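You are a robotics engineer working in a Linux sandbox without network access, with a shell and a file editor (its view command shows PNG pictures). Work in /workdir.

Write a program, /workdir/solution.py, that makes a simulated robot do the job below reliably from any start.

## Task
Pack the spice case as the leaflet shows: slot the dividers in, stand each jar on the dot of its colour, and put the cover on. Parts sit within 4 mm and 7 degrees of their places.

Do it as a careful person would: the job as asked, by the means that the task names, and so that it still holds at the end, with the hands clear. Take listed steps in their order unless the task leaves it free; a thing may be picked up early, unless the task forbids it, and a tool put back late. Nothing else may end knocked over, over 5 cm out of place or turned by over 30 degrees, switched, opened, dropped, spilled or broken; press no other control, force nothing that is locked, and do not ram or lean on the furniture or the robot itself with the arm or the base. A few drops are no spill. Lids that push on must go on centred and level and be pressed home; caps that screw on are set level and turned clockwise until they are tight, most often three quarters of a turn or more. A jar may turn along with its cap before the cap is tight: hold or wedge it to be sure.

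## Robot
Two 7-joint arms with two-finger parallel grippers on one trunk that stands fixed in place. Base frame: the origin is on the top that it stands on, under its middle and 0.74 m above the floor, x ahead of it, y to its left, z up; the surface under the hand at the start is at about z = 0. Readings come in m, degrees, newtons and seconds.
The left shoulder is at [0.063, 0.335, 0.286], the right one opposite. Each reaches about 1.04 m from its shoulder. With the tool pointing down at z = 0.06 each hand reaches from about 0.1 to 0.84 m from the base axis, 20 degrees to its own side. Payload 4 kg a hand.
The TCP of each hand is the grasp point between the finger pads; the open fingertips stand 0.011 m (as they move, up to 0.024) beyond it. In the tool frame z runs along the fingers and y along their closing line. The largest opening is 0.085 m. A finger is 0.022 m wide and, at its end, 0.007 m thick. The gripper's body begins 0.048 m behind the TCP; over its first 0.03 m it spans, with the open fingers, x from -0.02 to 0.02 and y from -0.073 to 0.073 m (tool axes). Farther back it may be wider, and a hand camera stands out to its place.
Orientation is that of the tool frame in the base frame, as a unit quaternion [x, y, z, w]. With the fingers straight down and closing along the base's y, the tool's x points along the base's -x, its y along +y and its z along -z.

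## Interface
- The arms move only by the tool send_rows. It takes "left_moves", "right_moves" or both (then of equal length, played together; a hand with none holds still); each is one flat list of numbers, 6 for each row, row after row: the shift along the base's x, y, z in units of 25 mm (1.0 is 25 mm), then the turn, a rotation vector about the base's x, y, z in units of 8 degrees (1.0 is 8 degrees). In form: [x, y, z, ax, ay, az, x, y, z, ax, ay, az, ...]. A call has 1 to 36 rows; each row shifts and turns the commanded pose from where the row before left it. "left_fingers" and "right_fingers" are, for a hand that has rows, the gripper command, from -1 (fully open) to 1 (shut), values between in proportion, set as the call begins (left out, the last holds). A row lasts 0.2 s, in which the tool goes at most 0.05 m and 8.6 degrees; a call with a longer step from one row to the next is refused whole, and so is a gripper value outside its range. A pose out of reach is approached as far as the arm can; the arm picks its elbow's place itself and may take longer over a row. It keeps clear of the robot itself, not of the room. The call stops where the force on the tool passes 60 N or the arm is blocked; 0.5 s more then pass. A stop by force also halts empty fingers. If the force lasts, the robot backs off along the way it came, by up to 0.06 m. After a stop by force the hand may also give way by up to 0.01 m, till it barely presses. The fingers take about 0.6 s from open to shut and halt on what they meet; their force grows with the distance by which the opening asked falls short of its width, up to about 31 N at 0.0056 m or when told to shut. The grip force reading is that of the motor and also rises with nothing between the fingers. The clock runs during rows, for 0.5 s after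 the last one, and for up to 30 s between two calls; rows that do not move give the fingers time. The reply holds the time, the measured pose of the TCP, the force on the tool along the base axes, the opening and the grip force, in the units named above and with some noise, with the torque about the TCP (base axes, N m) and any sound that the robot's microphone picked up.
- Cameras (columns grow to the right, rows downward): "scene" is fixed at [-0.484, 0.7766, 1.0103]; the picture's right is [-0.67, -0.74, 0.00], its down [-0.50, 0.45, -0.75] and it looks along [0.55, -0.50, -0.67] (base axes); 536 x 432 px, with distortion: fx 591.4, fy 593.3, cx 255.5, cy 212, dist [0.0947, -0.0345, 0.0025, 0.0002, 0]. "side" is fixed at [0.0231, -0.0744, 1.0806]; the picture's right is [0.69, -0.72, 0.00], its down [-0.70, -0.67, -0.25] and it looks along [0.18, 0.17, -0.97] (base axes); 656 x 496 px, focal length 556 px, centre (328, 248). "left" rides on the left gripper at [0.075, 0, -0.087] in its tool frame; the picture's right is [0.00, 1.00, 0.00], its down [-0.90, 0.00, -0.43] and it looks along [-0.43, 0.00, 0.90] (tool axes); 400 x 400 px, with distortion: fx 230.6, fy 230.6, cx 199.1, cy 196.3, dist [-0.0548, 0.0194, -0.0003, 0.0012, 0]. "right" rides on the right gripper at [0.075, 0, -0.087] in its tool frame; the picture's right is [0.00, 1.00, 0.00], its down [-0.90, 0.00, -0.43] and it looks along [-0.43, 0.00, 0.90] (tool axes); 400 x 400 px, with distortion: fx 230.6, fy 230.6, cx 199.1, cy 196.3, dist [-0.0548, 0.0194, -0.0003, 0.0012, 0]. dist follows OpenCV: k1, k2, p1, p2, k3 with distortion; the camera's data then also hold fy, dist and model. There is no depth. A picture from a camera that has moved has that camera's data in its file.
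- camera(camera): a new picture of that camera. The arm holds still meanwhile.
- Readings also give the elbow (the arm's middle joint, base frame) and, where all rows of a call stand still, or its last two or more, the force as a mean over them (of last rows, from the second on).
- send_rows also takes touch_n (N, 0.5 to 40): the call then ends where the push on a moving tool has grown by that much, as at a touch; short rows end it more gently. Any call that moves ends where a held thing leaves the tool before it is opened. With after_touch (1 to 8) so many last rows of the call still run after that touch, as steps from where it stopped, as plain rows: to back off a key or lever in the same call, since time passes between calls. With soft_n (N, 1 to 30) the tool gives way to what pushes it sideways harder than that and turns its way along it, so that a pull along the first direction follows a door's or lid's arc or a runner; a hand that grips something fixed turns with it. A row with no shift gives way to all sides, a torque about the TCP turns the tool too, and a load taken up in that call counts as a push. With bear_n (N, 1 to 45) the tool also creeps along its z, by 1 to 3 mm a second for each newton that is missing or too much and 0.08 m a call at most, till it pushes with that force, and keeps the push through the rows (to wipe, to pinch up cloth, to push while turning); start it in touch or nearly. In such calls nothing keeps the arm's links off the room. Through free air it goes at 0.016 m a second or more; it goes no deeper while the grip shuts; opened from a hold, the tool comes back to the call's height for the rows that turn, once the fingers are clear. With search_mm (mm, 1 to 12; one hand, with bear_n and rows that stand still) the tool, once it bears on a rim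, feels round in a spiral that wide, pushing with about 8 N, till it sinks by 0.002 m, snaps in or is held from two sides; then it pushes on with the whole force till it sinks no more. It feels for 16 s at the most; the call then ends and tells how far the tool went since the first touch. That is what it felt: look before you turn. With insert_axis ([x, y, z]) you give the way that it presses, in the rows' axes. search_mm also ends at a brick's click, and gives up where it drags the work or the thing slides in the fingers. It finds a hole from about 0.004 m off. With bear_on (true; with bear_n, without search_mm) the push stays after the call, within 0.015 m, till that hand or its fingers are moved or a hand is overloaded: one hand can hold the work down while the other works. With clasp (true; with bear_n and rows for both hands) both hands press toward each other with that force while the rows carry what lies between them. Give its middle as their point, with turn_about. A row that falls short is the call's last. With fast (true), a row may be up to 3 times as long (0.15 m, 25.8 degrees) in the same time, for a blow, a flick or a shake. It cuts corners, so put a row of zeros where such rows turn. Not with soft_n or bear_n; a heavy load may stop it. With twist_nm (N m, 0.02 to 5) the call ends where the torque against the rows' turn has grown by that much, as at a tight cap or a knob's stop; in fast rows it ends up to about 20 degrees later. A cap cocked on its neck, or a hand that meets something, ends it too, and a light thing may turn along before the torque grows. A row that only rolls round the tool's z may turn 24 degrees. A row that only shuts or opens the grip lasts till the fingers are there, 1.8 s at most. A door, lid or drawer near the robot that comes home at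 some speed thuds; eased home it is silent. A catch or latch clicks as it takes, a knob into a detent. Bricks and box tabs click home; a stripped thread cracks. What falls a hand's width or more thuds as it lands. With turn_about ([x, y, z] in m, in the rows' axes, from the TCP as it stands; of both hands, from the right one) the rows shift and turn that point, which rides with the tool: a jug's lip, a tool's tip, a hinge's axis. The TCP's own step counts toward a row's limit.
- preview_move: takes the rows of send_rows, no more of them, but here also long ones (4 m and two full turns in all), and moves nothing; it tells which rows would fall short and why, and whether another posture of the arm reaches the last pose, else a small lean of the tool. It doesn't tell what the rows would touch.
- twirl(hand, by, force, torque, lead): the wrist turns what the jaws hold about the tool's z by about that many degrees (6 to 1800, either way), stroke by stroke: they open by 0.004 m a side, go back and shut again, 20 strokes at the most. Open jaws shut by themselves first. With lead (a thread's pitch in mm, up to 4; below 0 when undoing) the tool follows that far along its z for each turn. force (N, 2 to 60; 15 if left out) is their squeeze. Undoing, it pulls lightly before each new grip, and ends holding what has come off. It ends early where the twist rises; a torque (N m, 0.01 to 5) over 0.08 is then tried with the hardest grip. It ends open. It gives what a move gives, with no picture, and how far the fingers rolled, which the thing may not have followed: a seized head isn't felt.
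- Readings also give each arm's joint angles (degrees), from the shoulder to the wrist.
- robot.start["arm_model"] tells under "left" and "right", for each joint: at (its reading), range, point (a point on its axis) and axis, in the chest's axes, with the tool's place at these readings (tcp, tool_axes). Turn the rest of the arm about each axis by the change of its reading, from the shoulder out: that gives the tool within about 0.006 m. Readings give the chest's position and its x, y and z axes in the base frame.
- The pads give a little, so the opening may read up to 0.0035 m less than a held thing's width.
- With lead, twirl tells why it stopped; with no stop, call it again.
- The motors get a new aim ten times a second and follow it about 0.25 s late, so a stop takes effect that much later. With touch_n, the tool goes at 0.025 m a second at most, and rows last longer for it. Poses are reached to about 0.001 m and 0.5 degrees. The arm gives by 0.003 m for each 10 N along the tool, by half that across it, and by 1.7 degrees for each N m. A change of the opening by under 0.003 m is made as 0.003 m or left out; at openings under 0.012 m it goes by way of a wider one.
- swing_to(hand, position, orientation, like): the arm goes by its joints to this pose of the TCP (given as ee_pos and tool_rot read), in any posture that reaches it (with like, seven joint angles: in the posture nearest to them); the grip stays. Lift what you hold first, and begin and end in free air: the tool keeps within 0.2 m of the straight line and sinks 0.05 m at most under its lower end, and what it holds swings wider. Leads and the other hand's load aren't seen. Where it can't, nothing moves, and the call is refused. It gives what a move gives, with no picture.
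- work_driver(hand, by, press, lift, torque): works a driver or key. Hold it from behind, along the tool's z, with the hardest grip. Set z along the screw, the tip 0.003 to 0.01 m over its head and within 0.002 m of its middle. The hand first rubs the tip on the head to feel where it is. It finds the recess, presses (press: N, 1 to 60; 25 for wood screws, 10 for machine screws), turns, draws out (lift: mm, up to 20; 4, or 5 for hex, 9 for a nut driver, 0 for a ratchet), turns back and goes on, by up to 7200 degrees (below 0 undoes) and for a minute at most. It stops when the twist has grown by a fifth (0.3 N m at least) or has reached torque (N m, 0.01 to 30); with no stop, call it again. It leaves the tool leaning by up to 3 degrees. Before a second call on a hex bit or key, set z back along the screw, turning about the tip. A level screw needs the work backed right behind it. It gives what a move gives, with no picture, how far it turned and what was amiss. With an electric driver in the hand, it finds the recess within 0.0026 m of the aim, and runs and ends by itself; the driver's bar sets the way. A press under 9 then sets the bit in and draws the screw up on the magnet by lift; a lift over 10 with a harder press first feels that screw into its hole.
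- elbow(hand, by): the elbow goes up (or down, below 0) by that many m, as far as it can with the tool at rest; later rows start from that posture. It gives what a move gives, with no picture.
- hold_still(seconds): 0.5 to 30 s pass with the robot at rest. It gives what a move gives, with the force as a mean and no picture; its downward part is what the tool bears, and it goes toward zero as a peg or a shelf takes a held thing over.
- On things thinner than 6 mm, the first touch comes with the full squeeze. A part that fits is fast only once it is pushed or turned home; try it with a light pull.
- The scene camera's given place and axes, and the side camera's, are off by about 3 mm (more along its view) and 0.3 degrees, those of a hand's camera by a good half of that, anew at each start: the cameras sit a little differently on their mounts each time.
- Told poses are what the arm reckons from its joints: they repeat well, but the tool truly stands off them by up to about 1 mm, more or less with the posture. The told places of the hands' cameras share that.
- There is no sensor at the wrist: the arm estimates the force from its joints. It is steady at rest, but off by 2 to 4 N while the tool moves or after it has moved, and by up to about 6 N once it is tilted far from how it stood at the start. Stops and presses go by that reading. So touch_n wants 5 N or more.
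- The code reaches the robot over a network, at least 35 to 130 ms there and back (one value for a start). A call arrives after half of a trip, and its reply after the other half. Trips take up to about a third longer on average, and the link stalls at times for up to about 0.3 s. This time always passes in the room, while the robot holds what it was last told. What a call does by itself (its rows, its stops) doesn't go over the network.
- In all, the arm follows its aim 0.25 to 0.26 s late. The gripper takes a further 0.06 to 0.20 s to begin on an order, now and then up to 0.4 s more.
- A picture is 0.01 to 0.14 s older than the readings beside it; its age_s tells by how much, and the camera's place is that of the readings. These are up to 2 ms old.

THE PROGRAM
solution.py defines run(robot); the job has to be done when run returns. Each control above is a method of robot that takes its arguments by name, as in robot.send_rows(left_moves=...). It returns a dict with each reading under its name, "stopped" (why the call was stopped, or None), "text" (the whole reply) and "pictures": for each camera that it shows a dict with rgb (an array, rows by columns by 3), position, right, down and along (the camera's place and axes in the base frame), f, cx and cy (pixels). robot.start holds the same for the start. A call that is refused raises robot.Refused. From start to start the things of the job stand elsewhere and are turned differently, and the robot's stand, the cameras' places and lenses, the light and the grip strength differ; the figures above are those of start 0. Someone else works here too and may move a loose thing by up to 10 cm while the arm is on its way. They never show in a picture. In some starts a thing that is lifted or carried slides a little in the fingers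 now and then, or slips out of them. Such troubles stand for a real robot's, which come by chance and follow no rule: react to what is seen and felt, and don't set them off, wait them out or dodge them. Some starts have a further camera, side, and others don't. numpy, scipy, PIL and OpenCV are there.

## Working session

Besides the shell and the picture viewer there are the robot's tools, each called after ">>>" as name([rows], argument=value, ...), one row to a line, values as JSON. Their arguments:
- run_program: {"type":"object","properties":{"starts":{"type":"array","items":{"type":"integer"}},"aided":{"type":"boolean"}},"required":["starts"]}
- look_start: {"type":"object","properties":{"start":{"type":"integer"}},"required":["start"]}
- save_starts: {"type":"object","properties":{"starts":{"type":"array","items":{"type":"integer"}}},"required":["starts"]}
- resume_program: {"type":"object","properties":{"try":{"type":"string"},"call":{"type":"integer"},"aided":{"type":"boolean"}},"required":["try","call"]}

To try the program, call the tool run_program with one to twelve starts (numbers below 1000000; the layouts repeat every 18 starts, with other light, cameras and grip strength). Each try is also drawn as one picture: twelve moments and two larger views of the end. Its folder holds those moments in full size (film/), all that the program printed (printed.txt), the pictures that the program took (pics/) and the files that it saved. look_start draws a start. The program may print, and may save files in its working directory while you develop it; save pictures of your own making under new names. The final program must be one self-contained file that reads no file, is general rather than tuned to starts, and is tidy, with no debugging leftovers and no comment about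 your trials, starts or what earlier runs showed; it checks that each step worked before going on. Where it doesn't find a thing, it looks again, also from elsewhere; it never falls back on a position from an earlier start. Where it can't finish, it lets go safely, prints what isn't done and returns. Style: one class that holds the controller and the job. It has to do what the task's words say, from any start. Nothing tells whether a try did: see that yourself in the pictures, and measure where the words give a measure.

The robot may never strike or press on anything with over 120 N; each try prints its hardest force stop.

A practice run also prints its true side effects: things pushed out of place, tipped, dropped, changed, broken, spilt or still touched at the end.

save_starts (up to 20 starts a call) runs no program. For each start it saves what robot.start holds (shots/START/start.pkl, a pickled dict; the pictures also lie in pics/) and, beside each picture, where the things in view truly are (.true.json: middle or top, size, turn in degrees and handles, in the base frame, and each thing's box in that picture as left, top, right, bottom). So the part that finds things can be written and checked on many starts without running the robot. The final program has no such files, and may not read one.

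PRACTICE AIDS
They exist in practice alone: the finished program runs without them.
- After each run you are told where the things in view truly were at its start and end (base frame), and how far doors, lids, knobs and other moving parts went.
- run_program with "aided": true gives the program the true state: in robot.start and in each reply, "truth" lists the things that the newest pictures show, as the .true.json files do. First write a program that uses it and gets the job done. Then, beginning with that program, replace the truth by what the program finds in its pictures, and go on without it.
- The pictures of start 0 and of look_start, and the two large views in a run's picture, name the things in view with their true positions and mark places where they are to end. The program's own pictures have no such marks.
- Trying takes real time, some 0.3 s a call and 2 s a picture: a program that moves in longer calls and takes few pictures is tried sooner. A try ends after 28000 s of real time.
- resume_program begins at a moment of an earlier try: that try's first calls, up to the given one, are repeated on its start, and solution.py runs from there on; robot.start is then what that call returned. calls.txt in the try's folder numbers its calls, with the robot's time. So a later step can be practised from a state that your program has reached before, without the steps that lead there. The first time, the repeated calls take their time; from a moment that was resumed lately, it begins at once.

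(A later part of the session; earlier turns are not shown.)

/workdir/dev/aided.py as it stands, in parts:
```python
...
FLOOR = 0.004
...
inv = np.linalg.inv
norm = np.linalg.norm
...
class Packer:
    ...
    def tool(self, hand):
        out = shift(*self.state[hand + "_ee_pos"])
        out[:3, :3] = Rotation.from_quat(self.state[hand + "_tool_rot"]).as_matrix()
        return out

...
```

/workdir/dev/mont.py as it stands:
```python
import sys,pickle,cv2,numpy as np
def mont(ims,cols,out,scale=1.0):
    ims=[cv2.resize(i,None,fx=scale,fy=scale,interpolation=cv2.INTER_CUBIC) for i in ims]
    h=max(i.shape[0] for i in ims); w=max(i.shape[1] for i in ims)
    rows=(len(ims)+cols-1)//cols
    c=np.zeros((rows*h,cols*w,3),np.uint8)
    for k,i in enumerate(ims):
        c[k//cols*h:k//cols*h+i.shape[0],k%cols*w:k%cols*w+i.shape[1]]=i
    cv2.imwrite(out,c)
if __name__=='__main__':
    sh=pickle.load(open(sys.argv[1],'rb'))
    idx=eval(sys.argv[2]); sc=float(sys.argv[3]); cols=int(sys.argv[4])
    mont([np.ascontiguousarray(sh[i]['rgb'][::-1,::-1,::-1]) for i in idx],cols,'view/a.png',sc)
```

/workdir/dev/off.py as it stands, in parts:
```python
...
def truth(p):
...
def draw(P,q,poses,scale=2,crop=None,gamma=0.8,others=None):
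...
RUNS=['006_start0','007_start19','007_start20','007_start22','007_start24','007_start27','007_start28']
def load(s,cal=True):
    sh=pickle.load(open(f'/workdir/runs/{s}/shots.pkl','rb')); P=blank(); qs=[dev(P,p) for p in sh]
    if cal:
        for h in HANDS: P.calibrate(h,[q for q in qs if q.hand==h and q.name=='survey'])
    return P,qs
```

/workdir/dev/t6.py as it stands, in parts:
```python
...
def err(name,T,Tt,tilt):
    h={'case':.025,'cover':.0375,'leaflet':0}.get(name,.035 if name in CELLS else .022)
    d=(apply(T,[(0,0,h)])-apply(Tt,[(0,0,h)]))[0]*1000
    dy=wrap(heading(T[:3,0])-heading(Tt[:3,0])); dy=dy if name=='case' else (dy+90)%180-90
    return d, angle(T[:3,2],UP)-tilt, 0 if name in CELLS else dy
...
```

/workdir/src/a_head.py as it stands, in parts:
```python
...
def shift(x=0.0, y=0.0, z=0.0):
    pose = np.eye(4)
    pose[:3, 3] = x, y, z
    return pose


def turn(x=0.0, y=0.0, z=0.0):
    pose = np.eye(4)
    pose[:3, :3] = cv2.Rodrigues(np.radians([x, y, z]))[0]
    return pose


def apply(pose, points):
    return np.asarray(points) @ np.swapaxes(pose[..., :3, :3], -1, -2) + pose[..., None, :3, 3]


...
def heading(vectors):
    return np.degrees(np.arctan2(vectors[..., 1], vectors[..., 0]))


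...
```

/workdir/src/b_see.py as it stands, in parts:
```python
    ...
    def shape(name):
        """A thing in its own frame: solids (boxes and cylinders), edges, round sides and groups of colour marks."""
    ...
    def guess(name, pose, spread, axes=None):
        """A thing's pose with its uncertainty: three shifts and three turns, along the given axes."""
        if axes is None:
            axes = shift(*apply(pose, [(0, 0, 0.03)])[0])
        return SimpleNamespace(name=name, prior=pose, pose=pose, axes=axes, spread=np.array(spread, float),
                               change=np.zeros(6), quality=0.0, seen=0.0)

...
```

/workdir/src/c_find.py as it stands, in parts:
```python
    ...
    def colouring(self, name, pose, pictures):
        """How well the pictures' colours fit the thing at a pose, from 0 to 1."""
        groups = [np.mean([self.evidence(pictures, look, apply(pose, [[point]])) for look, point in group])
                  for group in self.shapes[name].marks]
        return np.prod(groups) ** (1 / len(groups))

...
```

```bash
cd /workdir/dev && cat > t9.py <<'E'
from off import *
from t6 import err
def case_shape(P,packed):
    sh=P.shape('case')
    for n,T in packed.items():
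        o=P.shapes[n]; sh.solids+=[(T@a,b) for a,b in o.solids]; sh.edges=np.vstack([sh.edges,apply(T,o.edges)])
    P.shapes['case']=sh
ims=[]
for s in sys.argv[1:] or RUNS:
    P,qs=load(s); packed={}; print(s)
    for i,q in enumerate(qs):
        kind,_,n=q.name.partition(' '); n={'cross divider 1':DIVIDERS[1],'cross divider 2':DIVIDERS[2]}.get(n,n)
        T,tl=truth(q.raw)
        def pick(T,n,near):
            ks=[k for k in T if k==n or (n in DIVIDERS[1:] and k in DIVIDERS[1:])]
            return min(ks,key=lambda k:norm(T[k][:3,3]-near[:3,3])) if ks else None
        if kind=='hover' and not qs[i+1].name.startswith('hover'):
            pics=[q]+([qs[i+1]] if qs[i+1].name.startswith('observe') else [])
            T,tl=truth(pics[-1].raw); case_shape(P,packed)
            held=q.tool@q.raw['held'][q.hand][1]; k=pick(T,n,held)
            C=shift(.002,-.002)@T['case']@shift(z=-T['case'][2,3])@turn(z=1)
            gh=P.guess(n,held,(.003,.0003,.004,2 if n in CELLS else .5,4,.3),q.tool@shift(z=.015)); gc=P.guess('case',C,(.003,.003,0,0,0,2),C)
            t=time.time(); P.fit([gh,gc],pics,{}); t=time.time()-t
            e=err(n,gh.pose,T[k],tl[k]); ec=err('case',gc.pose,T['case'],0); R=q.tool[:3,:3]@np.eye(3); fl=lambda v:np.r_[(v@turn(z=heading(R[:,1])-90)[:3,:3])[:2],v[2]]
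            print('  %-7s'%n[:7],'rel',fl(e[0]-ec[0]).round(1),'case',fl(ec[0]).round(1)[:2],'tilt %d %+.1f yaw %+.1f'%(tl[k],e[1],e[2]-ec[2]*(n not in CELLS)),'slide',(gh.change*gh.spread*[1e3,1e3,1e3,1,1,1])[[0,2,3,4]].round(1),'q %.2f/%d %.2f/%d c %.2f'%(gh.quality,gh.seen,gc.quality,gc.seen,P.colouring(n,gh.pose,pics)),'%.1fs'%t)
            if s==(sys.argv[1:] or RUNS)[-1]: ims+=[draw(P,p,{n:gh.pose,'case':gc.pose},2,(apply(gc.pose,[(0,0,.05)])[0],130),0.7) for p in pics]
        if kind=='after' and 'case' in T and n!='cover':
            k=pick(T,n,q.tool@shift(z=.13))
            if k and norm((inv(T['case'])@T[k])[:2,3])<.08 and tl[k]<2 and T[k][2,3]<.008:
                rel=inv(T['case'])@T[k]
                if n in DIVIDERS: rel=shift(np.round(rel[0,3]/.0285)*.0285,0,FLOOR)@turn(z=0 if n==DIVIDERS[0] else 90)
                packed[n]=rel
mont(ims[:12],4,'/workdir/view/a.png',0.75)
E
python3 t9.py 007_start20 007_start24 007_start28 007_start19 007_start27
```

```text
007_start20
  long di rel [-0.2  0.4 -0.6] case [ 0.1 -0.6] tilt 0 +0.9 yaw -0.4 slide [-0.5 -0.1  1.   0.1] q 0.75/222 0.69/805 c 0.51 0.2s
  first c rel [-0.1  0.2  1.2] case [0.  0.3] tilt 0 +1.0 yaw -0.2 slide [ 0.3 -1.6 -0.8  0.3] q 0.88/91 0.68/682 c 0.09 0.1s
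  second  rel [ 0.  -0.4  5.4] case [ 0.9 -0.6] tilt 4 -2.7 yaw -0.1 slide [-0.2 -1.  -0.  -1.4] q 0.74/58 0.70/548 c 0.07 0.1s
  paprika rel [-1.2 -0.7 -0.8] case [-0.6  1.2] tilt 0 +0.3 yaw +0.0 slide [ 1.9  0.3 -0.   0.2] q 0.72/113 0.63/415 c 0.60 0.1s
  turmeri rel [-2.2 -0.5  0.4] case [-0.2  0.8] tilt 1 -0.1 yaw +0.0 slide [ 2.5 -0.9 -0.8 -0.3] q 0.70/121 0.58/429 c 0.52 0.1s
  sumac   rel [-1.5 -0.3 -0.1] case [-0.2  1.2] tilt 1 -0.1 yaw +0.0 slide [ 2.   0.1  1.  -0. ] q 0.60/116 0.60/783 c 0.57 0.2s
  pepper  rel [-2.6 -0.  -0.1] case [0.1 1.2] tilt 0 +0.5 yaw +0.0 slide [ 2.3 -0.4 -0.2  0.1] q 0.64/120 0.60/758 c 0.46 0.2s
  salt    rel [-1.9 -0.3 -0.8] case [0.1 1. ] tilt 1 -0.2 yaw +0.0 slide [ 0.7  0.5 -0.   0.4] q 0.82/115 0.61/687 c 0.52 0.2s
  cover   rel [ 1.1 -0.7 -2.6] case [-0.3  0.4] tilt 0 +0.3 yaw +0.4 slide [-0.2  9.3 -0.1 -0.2] q 0.75/335 0.58/150 c 0.64 0.2s
007_start24
  long di rel [ 0.1 -1.1 -0.3] case [0.5 0.8] tilt 0 +0.4 yaw -0.5 slide [-0.8 -0.3  0.5 -0.1] q 0.75/219 0.72/702 c 0.56 0.2s
  first c rel [-1.  -0.7 -0.5] case [-0.2  0.8] tilt 0 +0.9 yaw -0.3 slide [-0.1 -0.2 -0.5 -0.2] q 0.80/191 0.69/1019 c 0.40 0.2s
  second  rel [-0.1  0.6 -0.1] case [ 0.4 -0.4] tilt 0 +0.4 yaw +0.0 slide [-0.6  0.1  0.  -0.2] q 0.68/141 0.71/857 c 0.44 0.2s
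  sumac   rel [-1.1  1.1 -0.5] case [ 0.9 -0.5] tilt 0 +0.3 yaw +0.0 slide [0.4 0.5 0.1 0.1] q 0.77/115 0.66/738 c 0.52 0.1s
  salt    rel [-1.4  0.4 -1.4] case [ 0.8 -0.1] tilt 4 -0.8 yaw +0.0 slide [ 3.6  1.8 -0.1 -3.4] q 0.81/114 0.66/714 c 0.60 0.1s
  cover   rel [-0.3  1.5 -1.8] case [ 0.7 -1.1] tilt 4 -0.3 yaw +0.2 slide [ 1.4  1.3 -0.1 -3.5] q 0.78/338 0.63/220 c 0.60 0.2s
007_start28
  long di rel [-0.3  1.1  0.5] case [ 1.  -0.2] tilt 0 +0.7 yaw -0.1 slide [-0.1 -1.  -0.4  0.3] q 0.70/221 0.74/713 c 0.48 0.2s
  second  rel [-0.9 -0.3  0.2] case [1.2 0.5] tilt 0 +0.5 yaw -0.1 slide [-0.9 -0.1  0.2 -0.2] q 0.76/138 0.72/923 c 0.54 0.2s
  mint    rel [-1.7  0.4 -1.2] case [0.8 0.3] tilt 0 +1.0 yaw +0.0 slide [ 0.3  0.7 -0.3  0.3] q 0.77/112 0.72/460 c 0.61 0.1s
  paprika rel [-1.4  0.4 -0. ] case [-0.4 -0.3] tilt 1 +0.5 yaw +0.0 slide [ 3.   2.7 -0.2 -1.4] q 0.73/120 0.74/598 c 0.68 0.1s
  turmeri rel [-0.8 -0.3  0.2] case [-0.1 -0.3] tilt 0 +0.5 yaw +0.0 slide [ 2.3  0.1  0.1 -0.2] q 0.77/116 0.74/400 c 0.61 0.1s
  sumac   rel [-1.3 -0.1  0.6] case [-0.7 -0.6] tilt 2 -0.3 yaw +0.0 slide [ 1.2  5.2 -0.1  1.5] q 0.80/115 0.64/642 c 0.61 0.1s
  pepper  rel [-1.9  1.  -0.2] case [ 0.7 -0.8] tilt 0 +0.6 yaw +0.0 slide [ 1.1 -0.1  0.6  0.1] q 0.71/118 0.61/512 c 0.46 0.1s
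  salt    rel [-0.9  0.3  0.3] case [-0.3  0. ] tilt 0 +0.2 yaw +0.0 slide [ 1.2  0.1  0.  -0. ] q 0.83/115 0.61/299 c 0.55 0.1s
  cover   rel [ 0.  -1.8 -2.5] case [0.8 1.9] tilt 0 +0.2 yaw +0.2 slide [-0.8  2.3 -0.3  0.1] q 0.73/331 0.59/219 c 0.54 0.2s
007_start19
  long di rel [-0.4  0.7 -0.4] case [1.3 0.2] tilt 0 +0.4 yaw +0.4 slide [-0.9  0.6  0.4  0.4] q 0.74/216 0.70/732 c 0.63 0.2s
  first c rel [ 0.  -0.2 -0.9] case [0.6 0.9] tilt 0 +0.7 yaw +0.0 slide [-0.4  0.  -0.4 -0.1] q 0.79/170 0.72/1011 c 0.39 0.2s
  second  rel [0.1 0.  0.3] case [0.3 0.7] tilt 0 +0.2 yaw -0.2 slide [-0.1  0.3  0.3 -0.1] q 0.78/127 0.67/847 c 0.33 0.2s
  mint    rel [-2.   1.4 -0. ] case [ 1.  -1.2] tilt 0 +0.1 yaw +0.0 slide [0.9 0.4 0.1 0.2] q 0.83/115 0.65/314 c 0.62 0.1s
  paprika rel [-1.8  0.8  0.3] case [ 0.4 -0.7] tilt 0 +0.4 yaw +0.0 slide [ 1.5 -0.4 -0.  -0.3] q 0.75/120 0.67/492 c 0.55 0.1s
  turmeri rel [-0.9  0.3 -0.2] case [ 0.3 -0.4] tilt 0 +0.3 yaw +0.0 slide [ 1.3 -0.4  0.3 -0.4] q 0.75/121 0.63/341 c 0.56 0.1s
  pepper  rel [-164.7 -390.4   71.9] case [ 0.4 -0.1] tilt 0 +0.8 yaw +0.0 slide [-2.2  2.6  0.1 -1.1] q 0.25/149 0.56/658 c 0.32 0.2s
  salt    rel [-1.8  0.1 -0.3] case [ 0.6 -0.6] tilt 0 +0.5 yaw +0.0 slide [ 1.7 -0.6  0.1 -0.1] q 0.76/121 0.59/652 c 0.56 0.1s
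  cover   rel [-0.1 -0.1 -2.4] case [ 0.  -0.5] tilt 0 +0.4 yaw -0.1 slide [-0.4  2.3 -0.1 -0.1] q 0.77/339 0.59/225 c 0.59 0.2s
007_start27
  long di rel [ 0.1 -0.3 -0.6] case [0.2 0. ] tilt 1 -0.1 yaw +0.1 slide [-0.3  0.2  0.8 -0.1] q 0.77/224 0.70/743 c 0.48 0.2s
  first c rel [1.9 0.3 0.4] case [-0.2  0.4] tilt 0 +1.5 yaw -0.4 slide [-1.7  0.5 -0.2 -1.6] q 0.68/61 0.63/523 c 0.10 0.1s
  second  rel [-0.3 -0.5 -0.4] case [-0.1  0.5] tilt 0 +0.3 yaw -0.2 slide [-0.5 -0.3  0.1 -0.1] q 0.78/126 0.67/990 c 0.54 0.2s
  mint    rel [-1.5  0.3 -0.5] case [ 0.6 -1. ] tilt 0 +0.6 yaw +0.0 slide [ 0.8  0.2  0.4 -0.1] q 0.75/113 0.69/660 c 0.40 0.1s
  paprika rel [-1.2  0.7 -0.6] case [ 0.6 -1.1] tilt 0 +0.6 yaw +0.0 slide [0.8 0.2 0.6 0. ] q 0.73/114 0.71/483 c 0.46 0.1s
  turmeri rel [-1.4  0.7 -0.3] case [ 0.8 -0.5] tilt 0 +0.2 yaw +0.0 slide [ 1.   0.1  0.2 -0.2] q 0.73/115 0.70/298 c 0.43 0.1s
  pepper  rel [-3.2  0.3  0.4] case [0.8 0.5] tilt 0 +0.3 yaw +0.0 slide [ 2.2 -1.1 -0.2 -0.3] q 0.74/121 0.63/617 c 0.55 0.1s
  cover   rel [-0.   0.3 -2.3] case [0.7 0.6] tilt 0 +0.6 yaw -0.2 slide [-0.5  2.5  0.5 -0.1] q 0.61/335 0.61/208 c 0.62 0.2s
```

View /workdir/view/a.png

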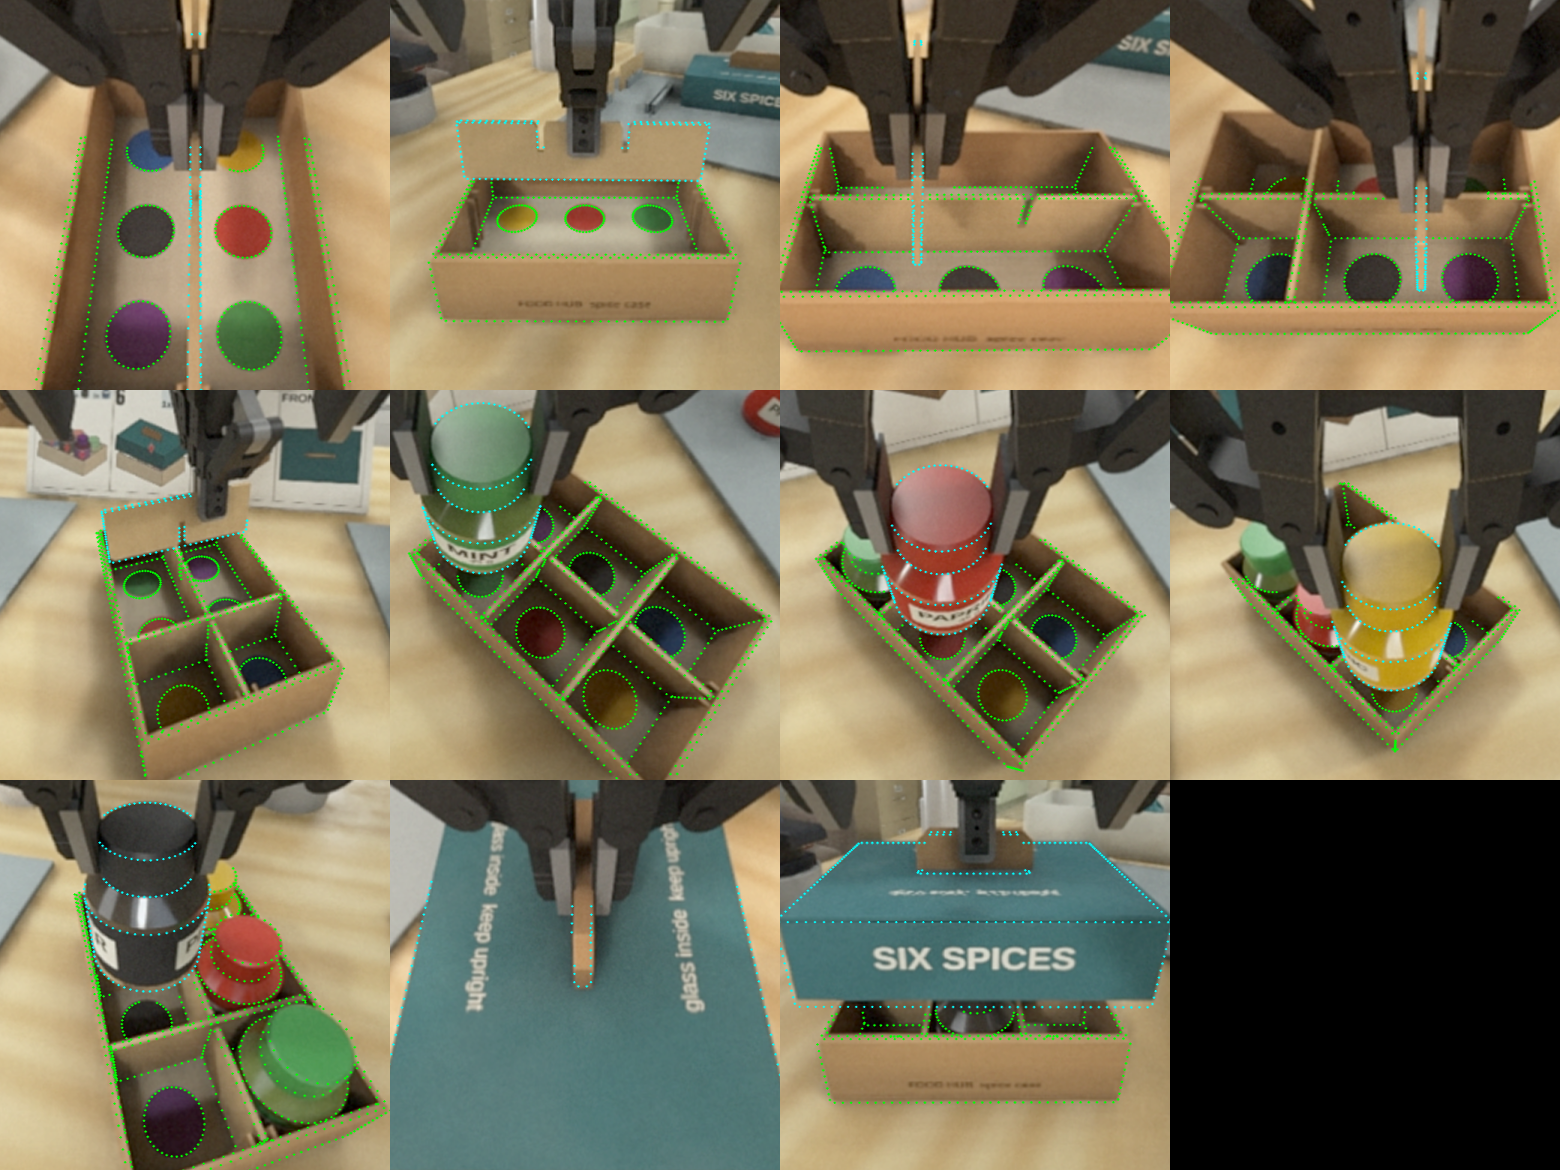

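```bash
cd /workdir; ls -la . src dev; cat src/a_head.py
```

```text
.:
total 84
drwxr-xr-x  9 agent agent  4096 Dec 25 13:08 .
drwxr-xr-x 22 root  root   4096 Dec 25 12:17 ..
drwxr-xr-x  2 agent agent  4096 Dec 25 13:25 dev
drwxr-xr-x  2 agent agent  4096 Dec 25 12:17 pics
drwxr-xr-x 12 agent agent  4096 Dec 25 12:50 runs
drwxr-xr-x 40 agent agent  4096 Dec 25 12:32 shots
-rw-r--r--  1 agent agent 21593 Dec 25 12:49 solution.py
drwxr-xr-x  2 agent agent  4096 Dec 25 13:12 src
drwxr-xr-x  3 agent agent  4096 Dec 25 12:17 start0
-rw-r--r--  1 agent agent 20890 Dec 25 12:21 truth.txt
drwxr-xr-x  2 agent agent  4096 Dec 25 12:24 view

dev:
total 104
drwxr-xr-x 2 agent agent  4096 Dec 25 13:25 .
drwxr-xr-x 9 agent agent  4096 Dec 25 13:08 ..
-rw-r--r-- 1 agent agent 21593 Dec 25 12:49 aided.py
-rw-r--r-- 1 agent agent  1670 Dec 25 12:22 base.py
-rw-r--r-- 1 agent agent  1546 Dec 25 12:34 m1.py
-rw-r--r-- 1 agent agent  1127 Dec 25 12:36 m2.py
-rw-r--r-- 1 agent agent   726 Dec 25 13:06 mnt.py
-rw-r--r-- 1 agent agent   665 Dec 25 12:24 mont.py
-rw-r--r-- 1 agent agent  2754 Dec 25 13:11 off.py
-rw-r--r-- 1 agent agent  1159 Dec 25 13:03 pads.py
-rw-r--r-- 1 agent agent  3956 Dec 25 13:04 stats.py
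-rw-r--r-- 1 agent agent   487 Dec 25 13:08 t1.py
-rw-r--r-- 1 agent agent  1756 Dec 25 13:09 t2.py
-rw-r--r-- 1 agent agent  1898 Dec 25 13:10 t3.py
-rw-r--r-- 1 agent agent   329 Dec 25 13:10 t4.py
-rw-r--r-- 1 agent agent   353 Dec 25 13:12 t5.py
-rw-r--r-- 1 agent agent  1328 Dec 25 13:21 t6.py
-rw-r--r-- 1 agent agent  1066 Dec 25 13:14 t7.py
-rw-r--r-- 1 agent agent  3594 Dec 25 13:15 t8.py
-rw-r--r-- 1 agent agent  2331 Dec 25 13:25 t9.py
-rw-r--r-- 1 agent agent  1770 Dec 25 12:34 vis.py

src:
total 40
drwxr-xr-x 2 agent agent  4096 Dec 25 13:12 .
drwxr-xr-x 9 agent agent  4096 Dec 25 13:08 ..
-rw-r--r-- 1 agent agent  3231 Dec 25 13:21 a_head.py
-rw-r--r-- 1 agent agent 19515 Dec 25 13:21 b_see.py
-rw-r--r-- 1 agent agent  5120 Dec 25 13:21 c_find.py
"""Packs the spice case: dividers in, each jar on the dot of its colour, cover on.

Poses are 4 x 4 matrices in the base frame; lengths are in metres, angles in degrees.
A thing's own frame has its origin in the middle of its bottom, x along its length and z up.
"""
import itertools
from types import SimpleNamespace

import cv2
import numpy as np
from numpy.linalg import inv, norm
from scipy.spatial.transform import Rotation

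HANDS = ("left", "right")
UP = np.array([0.0, 0.0, 1.0])
OPEN = 0.085
CELL = 0.057
FLOOR = 0.004
RIM = 0.05

# Each jar's cell in the case's frame, in the order of the leaflet.
CELLS = {"mint": (1, 0.5), "paprika": (0, 0.5), "turmeric": (-1, 0.5),
         "sumac": (1, -0.5), "pepper": (0, -0.5), "salt": (-1, -0.5)}
DIVIDERS = ("long divider", "first cross divider", "second cross divider")

# Middle and tolerance of log(red / green) and log(blue / green) against the table top,
# and of the log brightness against the bright parts of the picture.
COLOURS = {"mint": ((-0.82, -0.3, -0.6), (0.36, 0.36, 1.6)),
           "paprika": ((1.08, 0.1, -0.4), (0.52, 0.36, 1.6)),
           "turmeric": ((0.15, -1.5, -0.2), (0.28, 0.85, 1.5)),
           "sumac": ((0.5, 1.02, -0.8), (0.36, 0.45, 1.5)),
           "pepper": ((-0.1, 0.32, -2.0), (0.25, 0.3, 1.0)),
           "salt": ((-0.72, 0.9, -0.6), (0.34, 0.3, 1.5)),
           "teal": ((-0.7, 0.4, -0.8), (0.25, 0.17, 1.2)),
           "walnut": ((0.2, -0.14, -0.7), (0.12, 0.2, 0.9)),
           "birch": ((0.08, -0.09, -0.6), (0.13, 0.19, 0.7)),
           "white": ((-0.13, 0.28, 0.15), (0.1, 0.12, 0.45)),
           "ground": ((-0.07, 0.12, -0.2), (0.3, 0.45, 1.0))}


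def shift(x=0.0, y=0.0, z=0.0):
    pose = np.eye(4)
    pose[:3, 3] = x, y, z
    return pose


def turn(x=0.0, y=0.0, z=0.0):
    pose = np.eye(4)
    pose[:3, :3] = cv2.Rodrigues(np.radians([x, y, z]))[0]
    return pose


def apply(pose, points):
    return np.asarray(points) @ np.swapaxes(pose[..., :3, :3], -1, -2) + pose[..., None, :3, 3]


def rotvec(pose):
    return Rotation.from_matrix(pose[..., :3, :3]).as_rotvec(degrees=True)


def unit(vectors):
    return vectors / np.maximum(norm(vectors, axis=-1, keepdims=True), 1e-9)


def angle(a, b):
    return np.degrees(np.arccos(np.clip((a * b).sum(-1), -1, 1)))


def heading(vectors):
    return np.degrees(np.arctan2(vectors[..., 1], vectors[..., 0]))


def wrap(degrees):
    return (degrees + 180) % 360 - 180


def loop(corners):
    return list(zip(corners, corners[1:] + corners[:1]))


def rectangle(x, y, z):
    return [(x, y, z), (-x, y, z), (-x, -y, z), (x, -y, z)]


def box_edges(x, y, low, high):
    bottom, top = rectangle(x, y, low), rectangle(x, y, high)
    return loop(bottom) + loop(top) + list(zip(bottom, top))


def circle(radius, z, x=0.0, y=0.0, count=28):
    return [(x + radius * np.cos(a), y + radius * np.sin(a), z) for a in np.arange(count) * 2 * np.pi / count]


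def fingertip(opening):
    """How far the fingertips stand beyond the TCP."""
    return 0.024 - 0.013 * (opening / OPEN) ** 2.4


DOWN = turn(y=180)
CAMERA_MOUNT = shift(0.075, 0, -0.0872) @ turn(y=-25.5) @ turn(z=90)


class Packer:
    """Sees with the hand cameras, plans for both arms and packs the case."""
```

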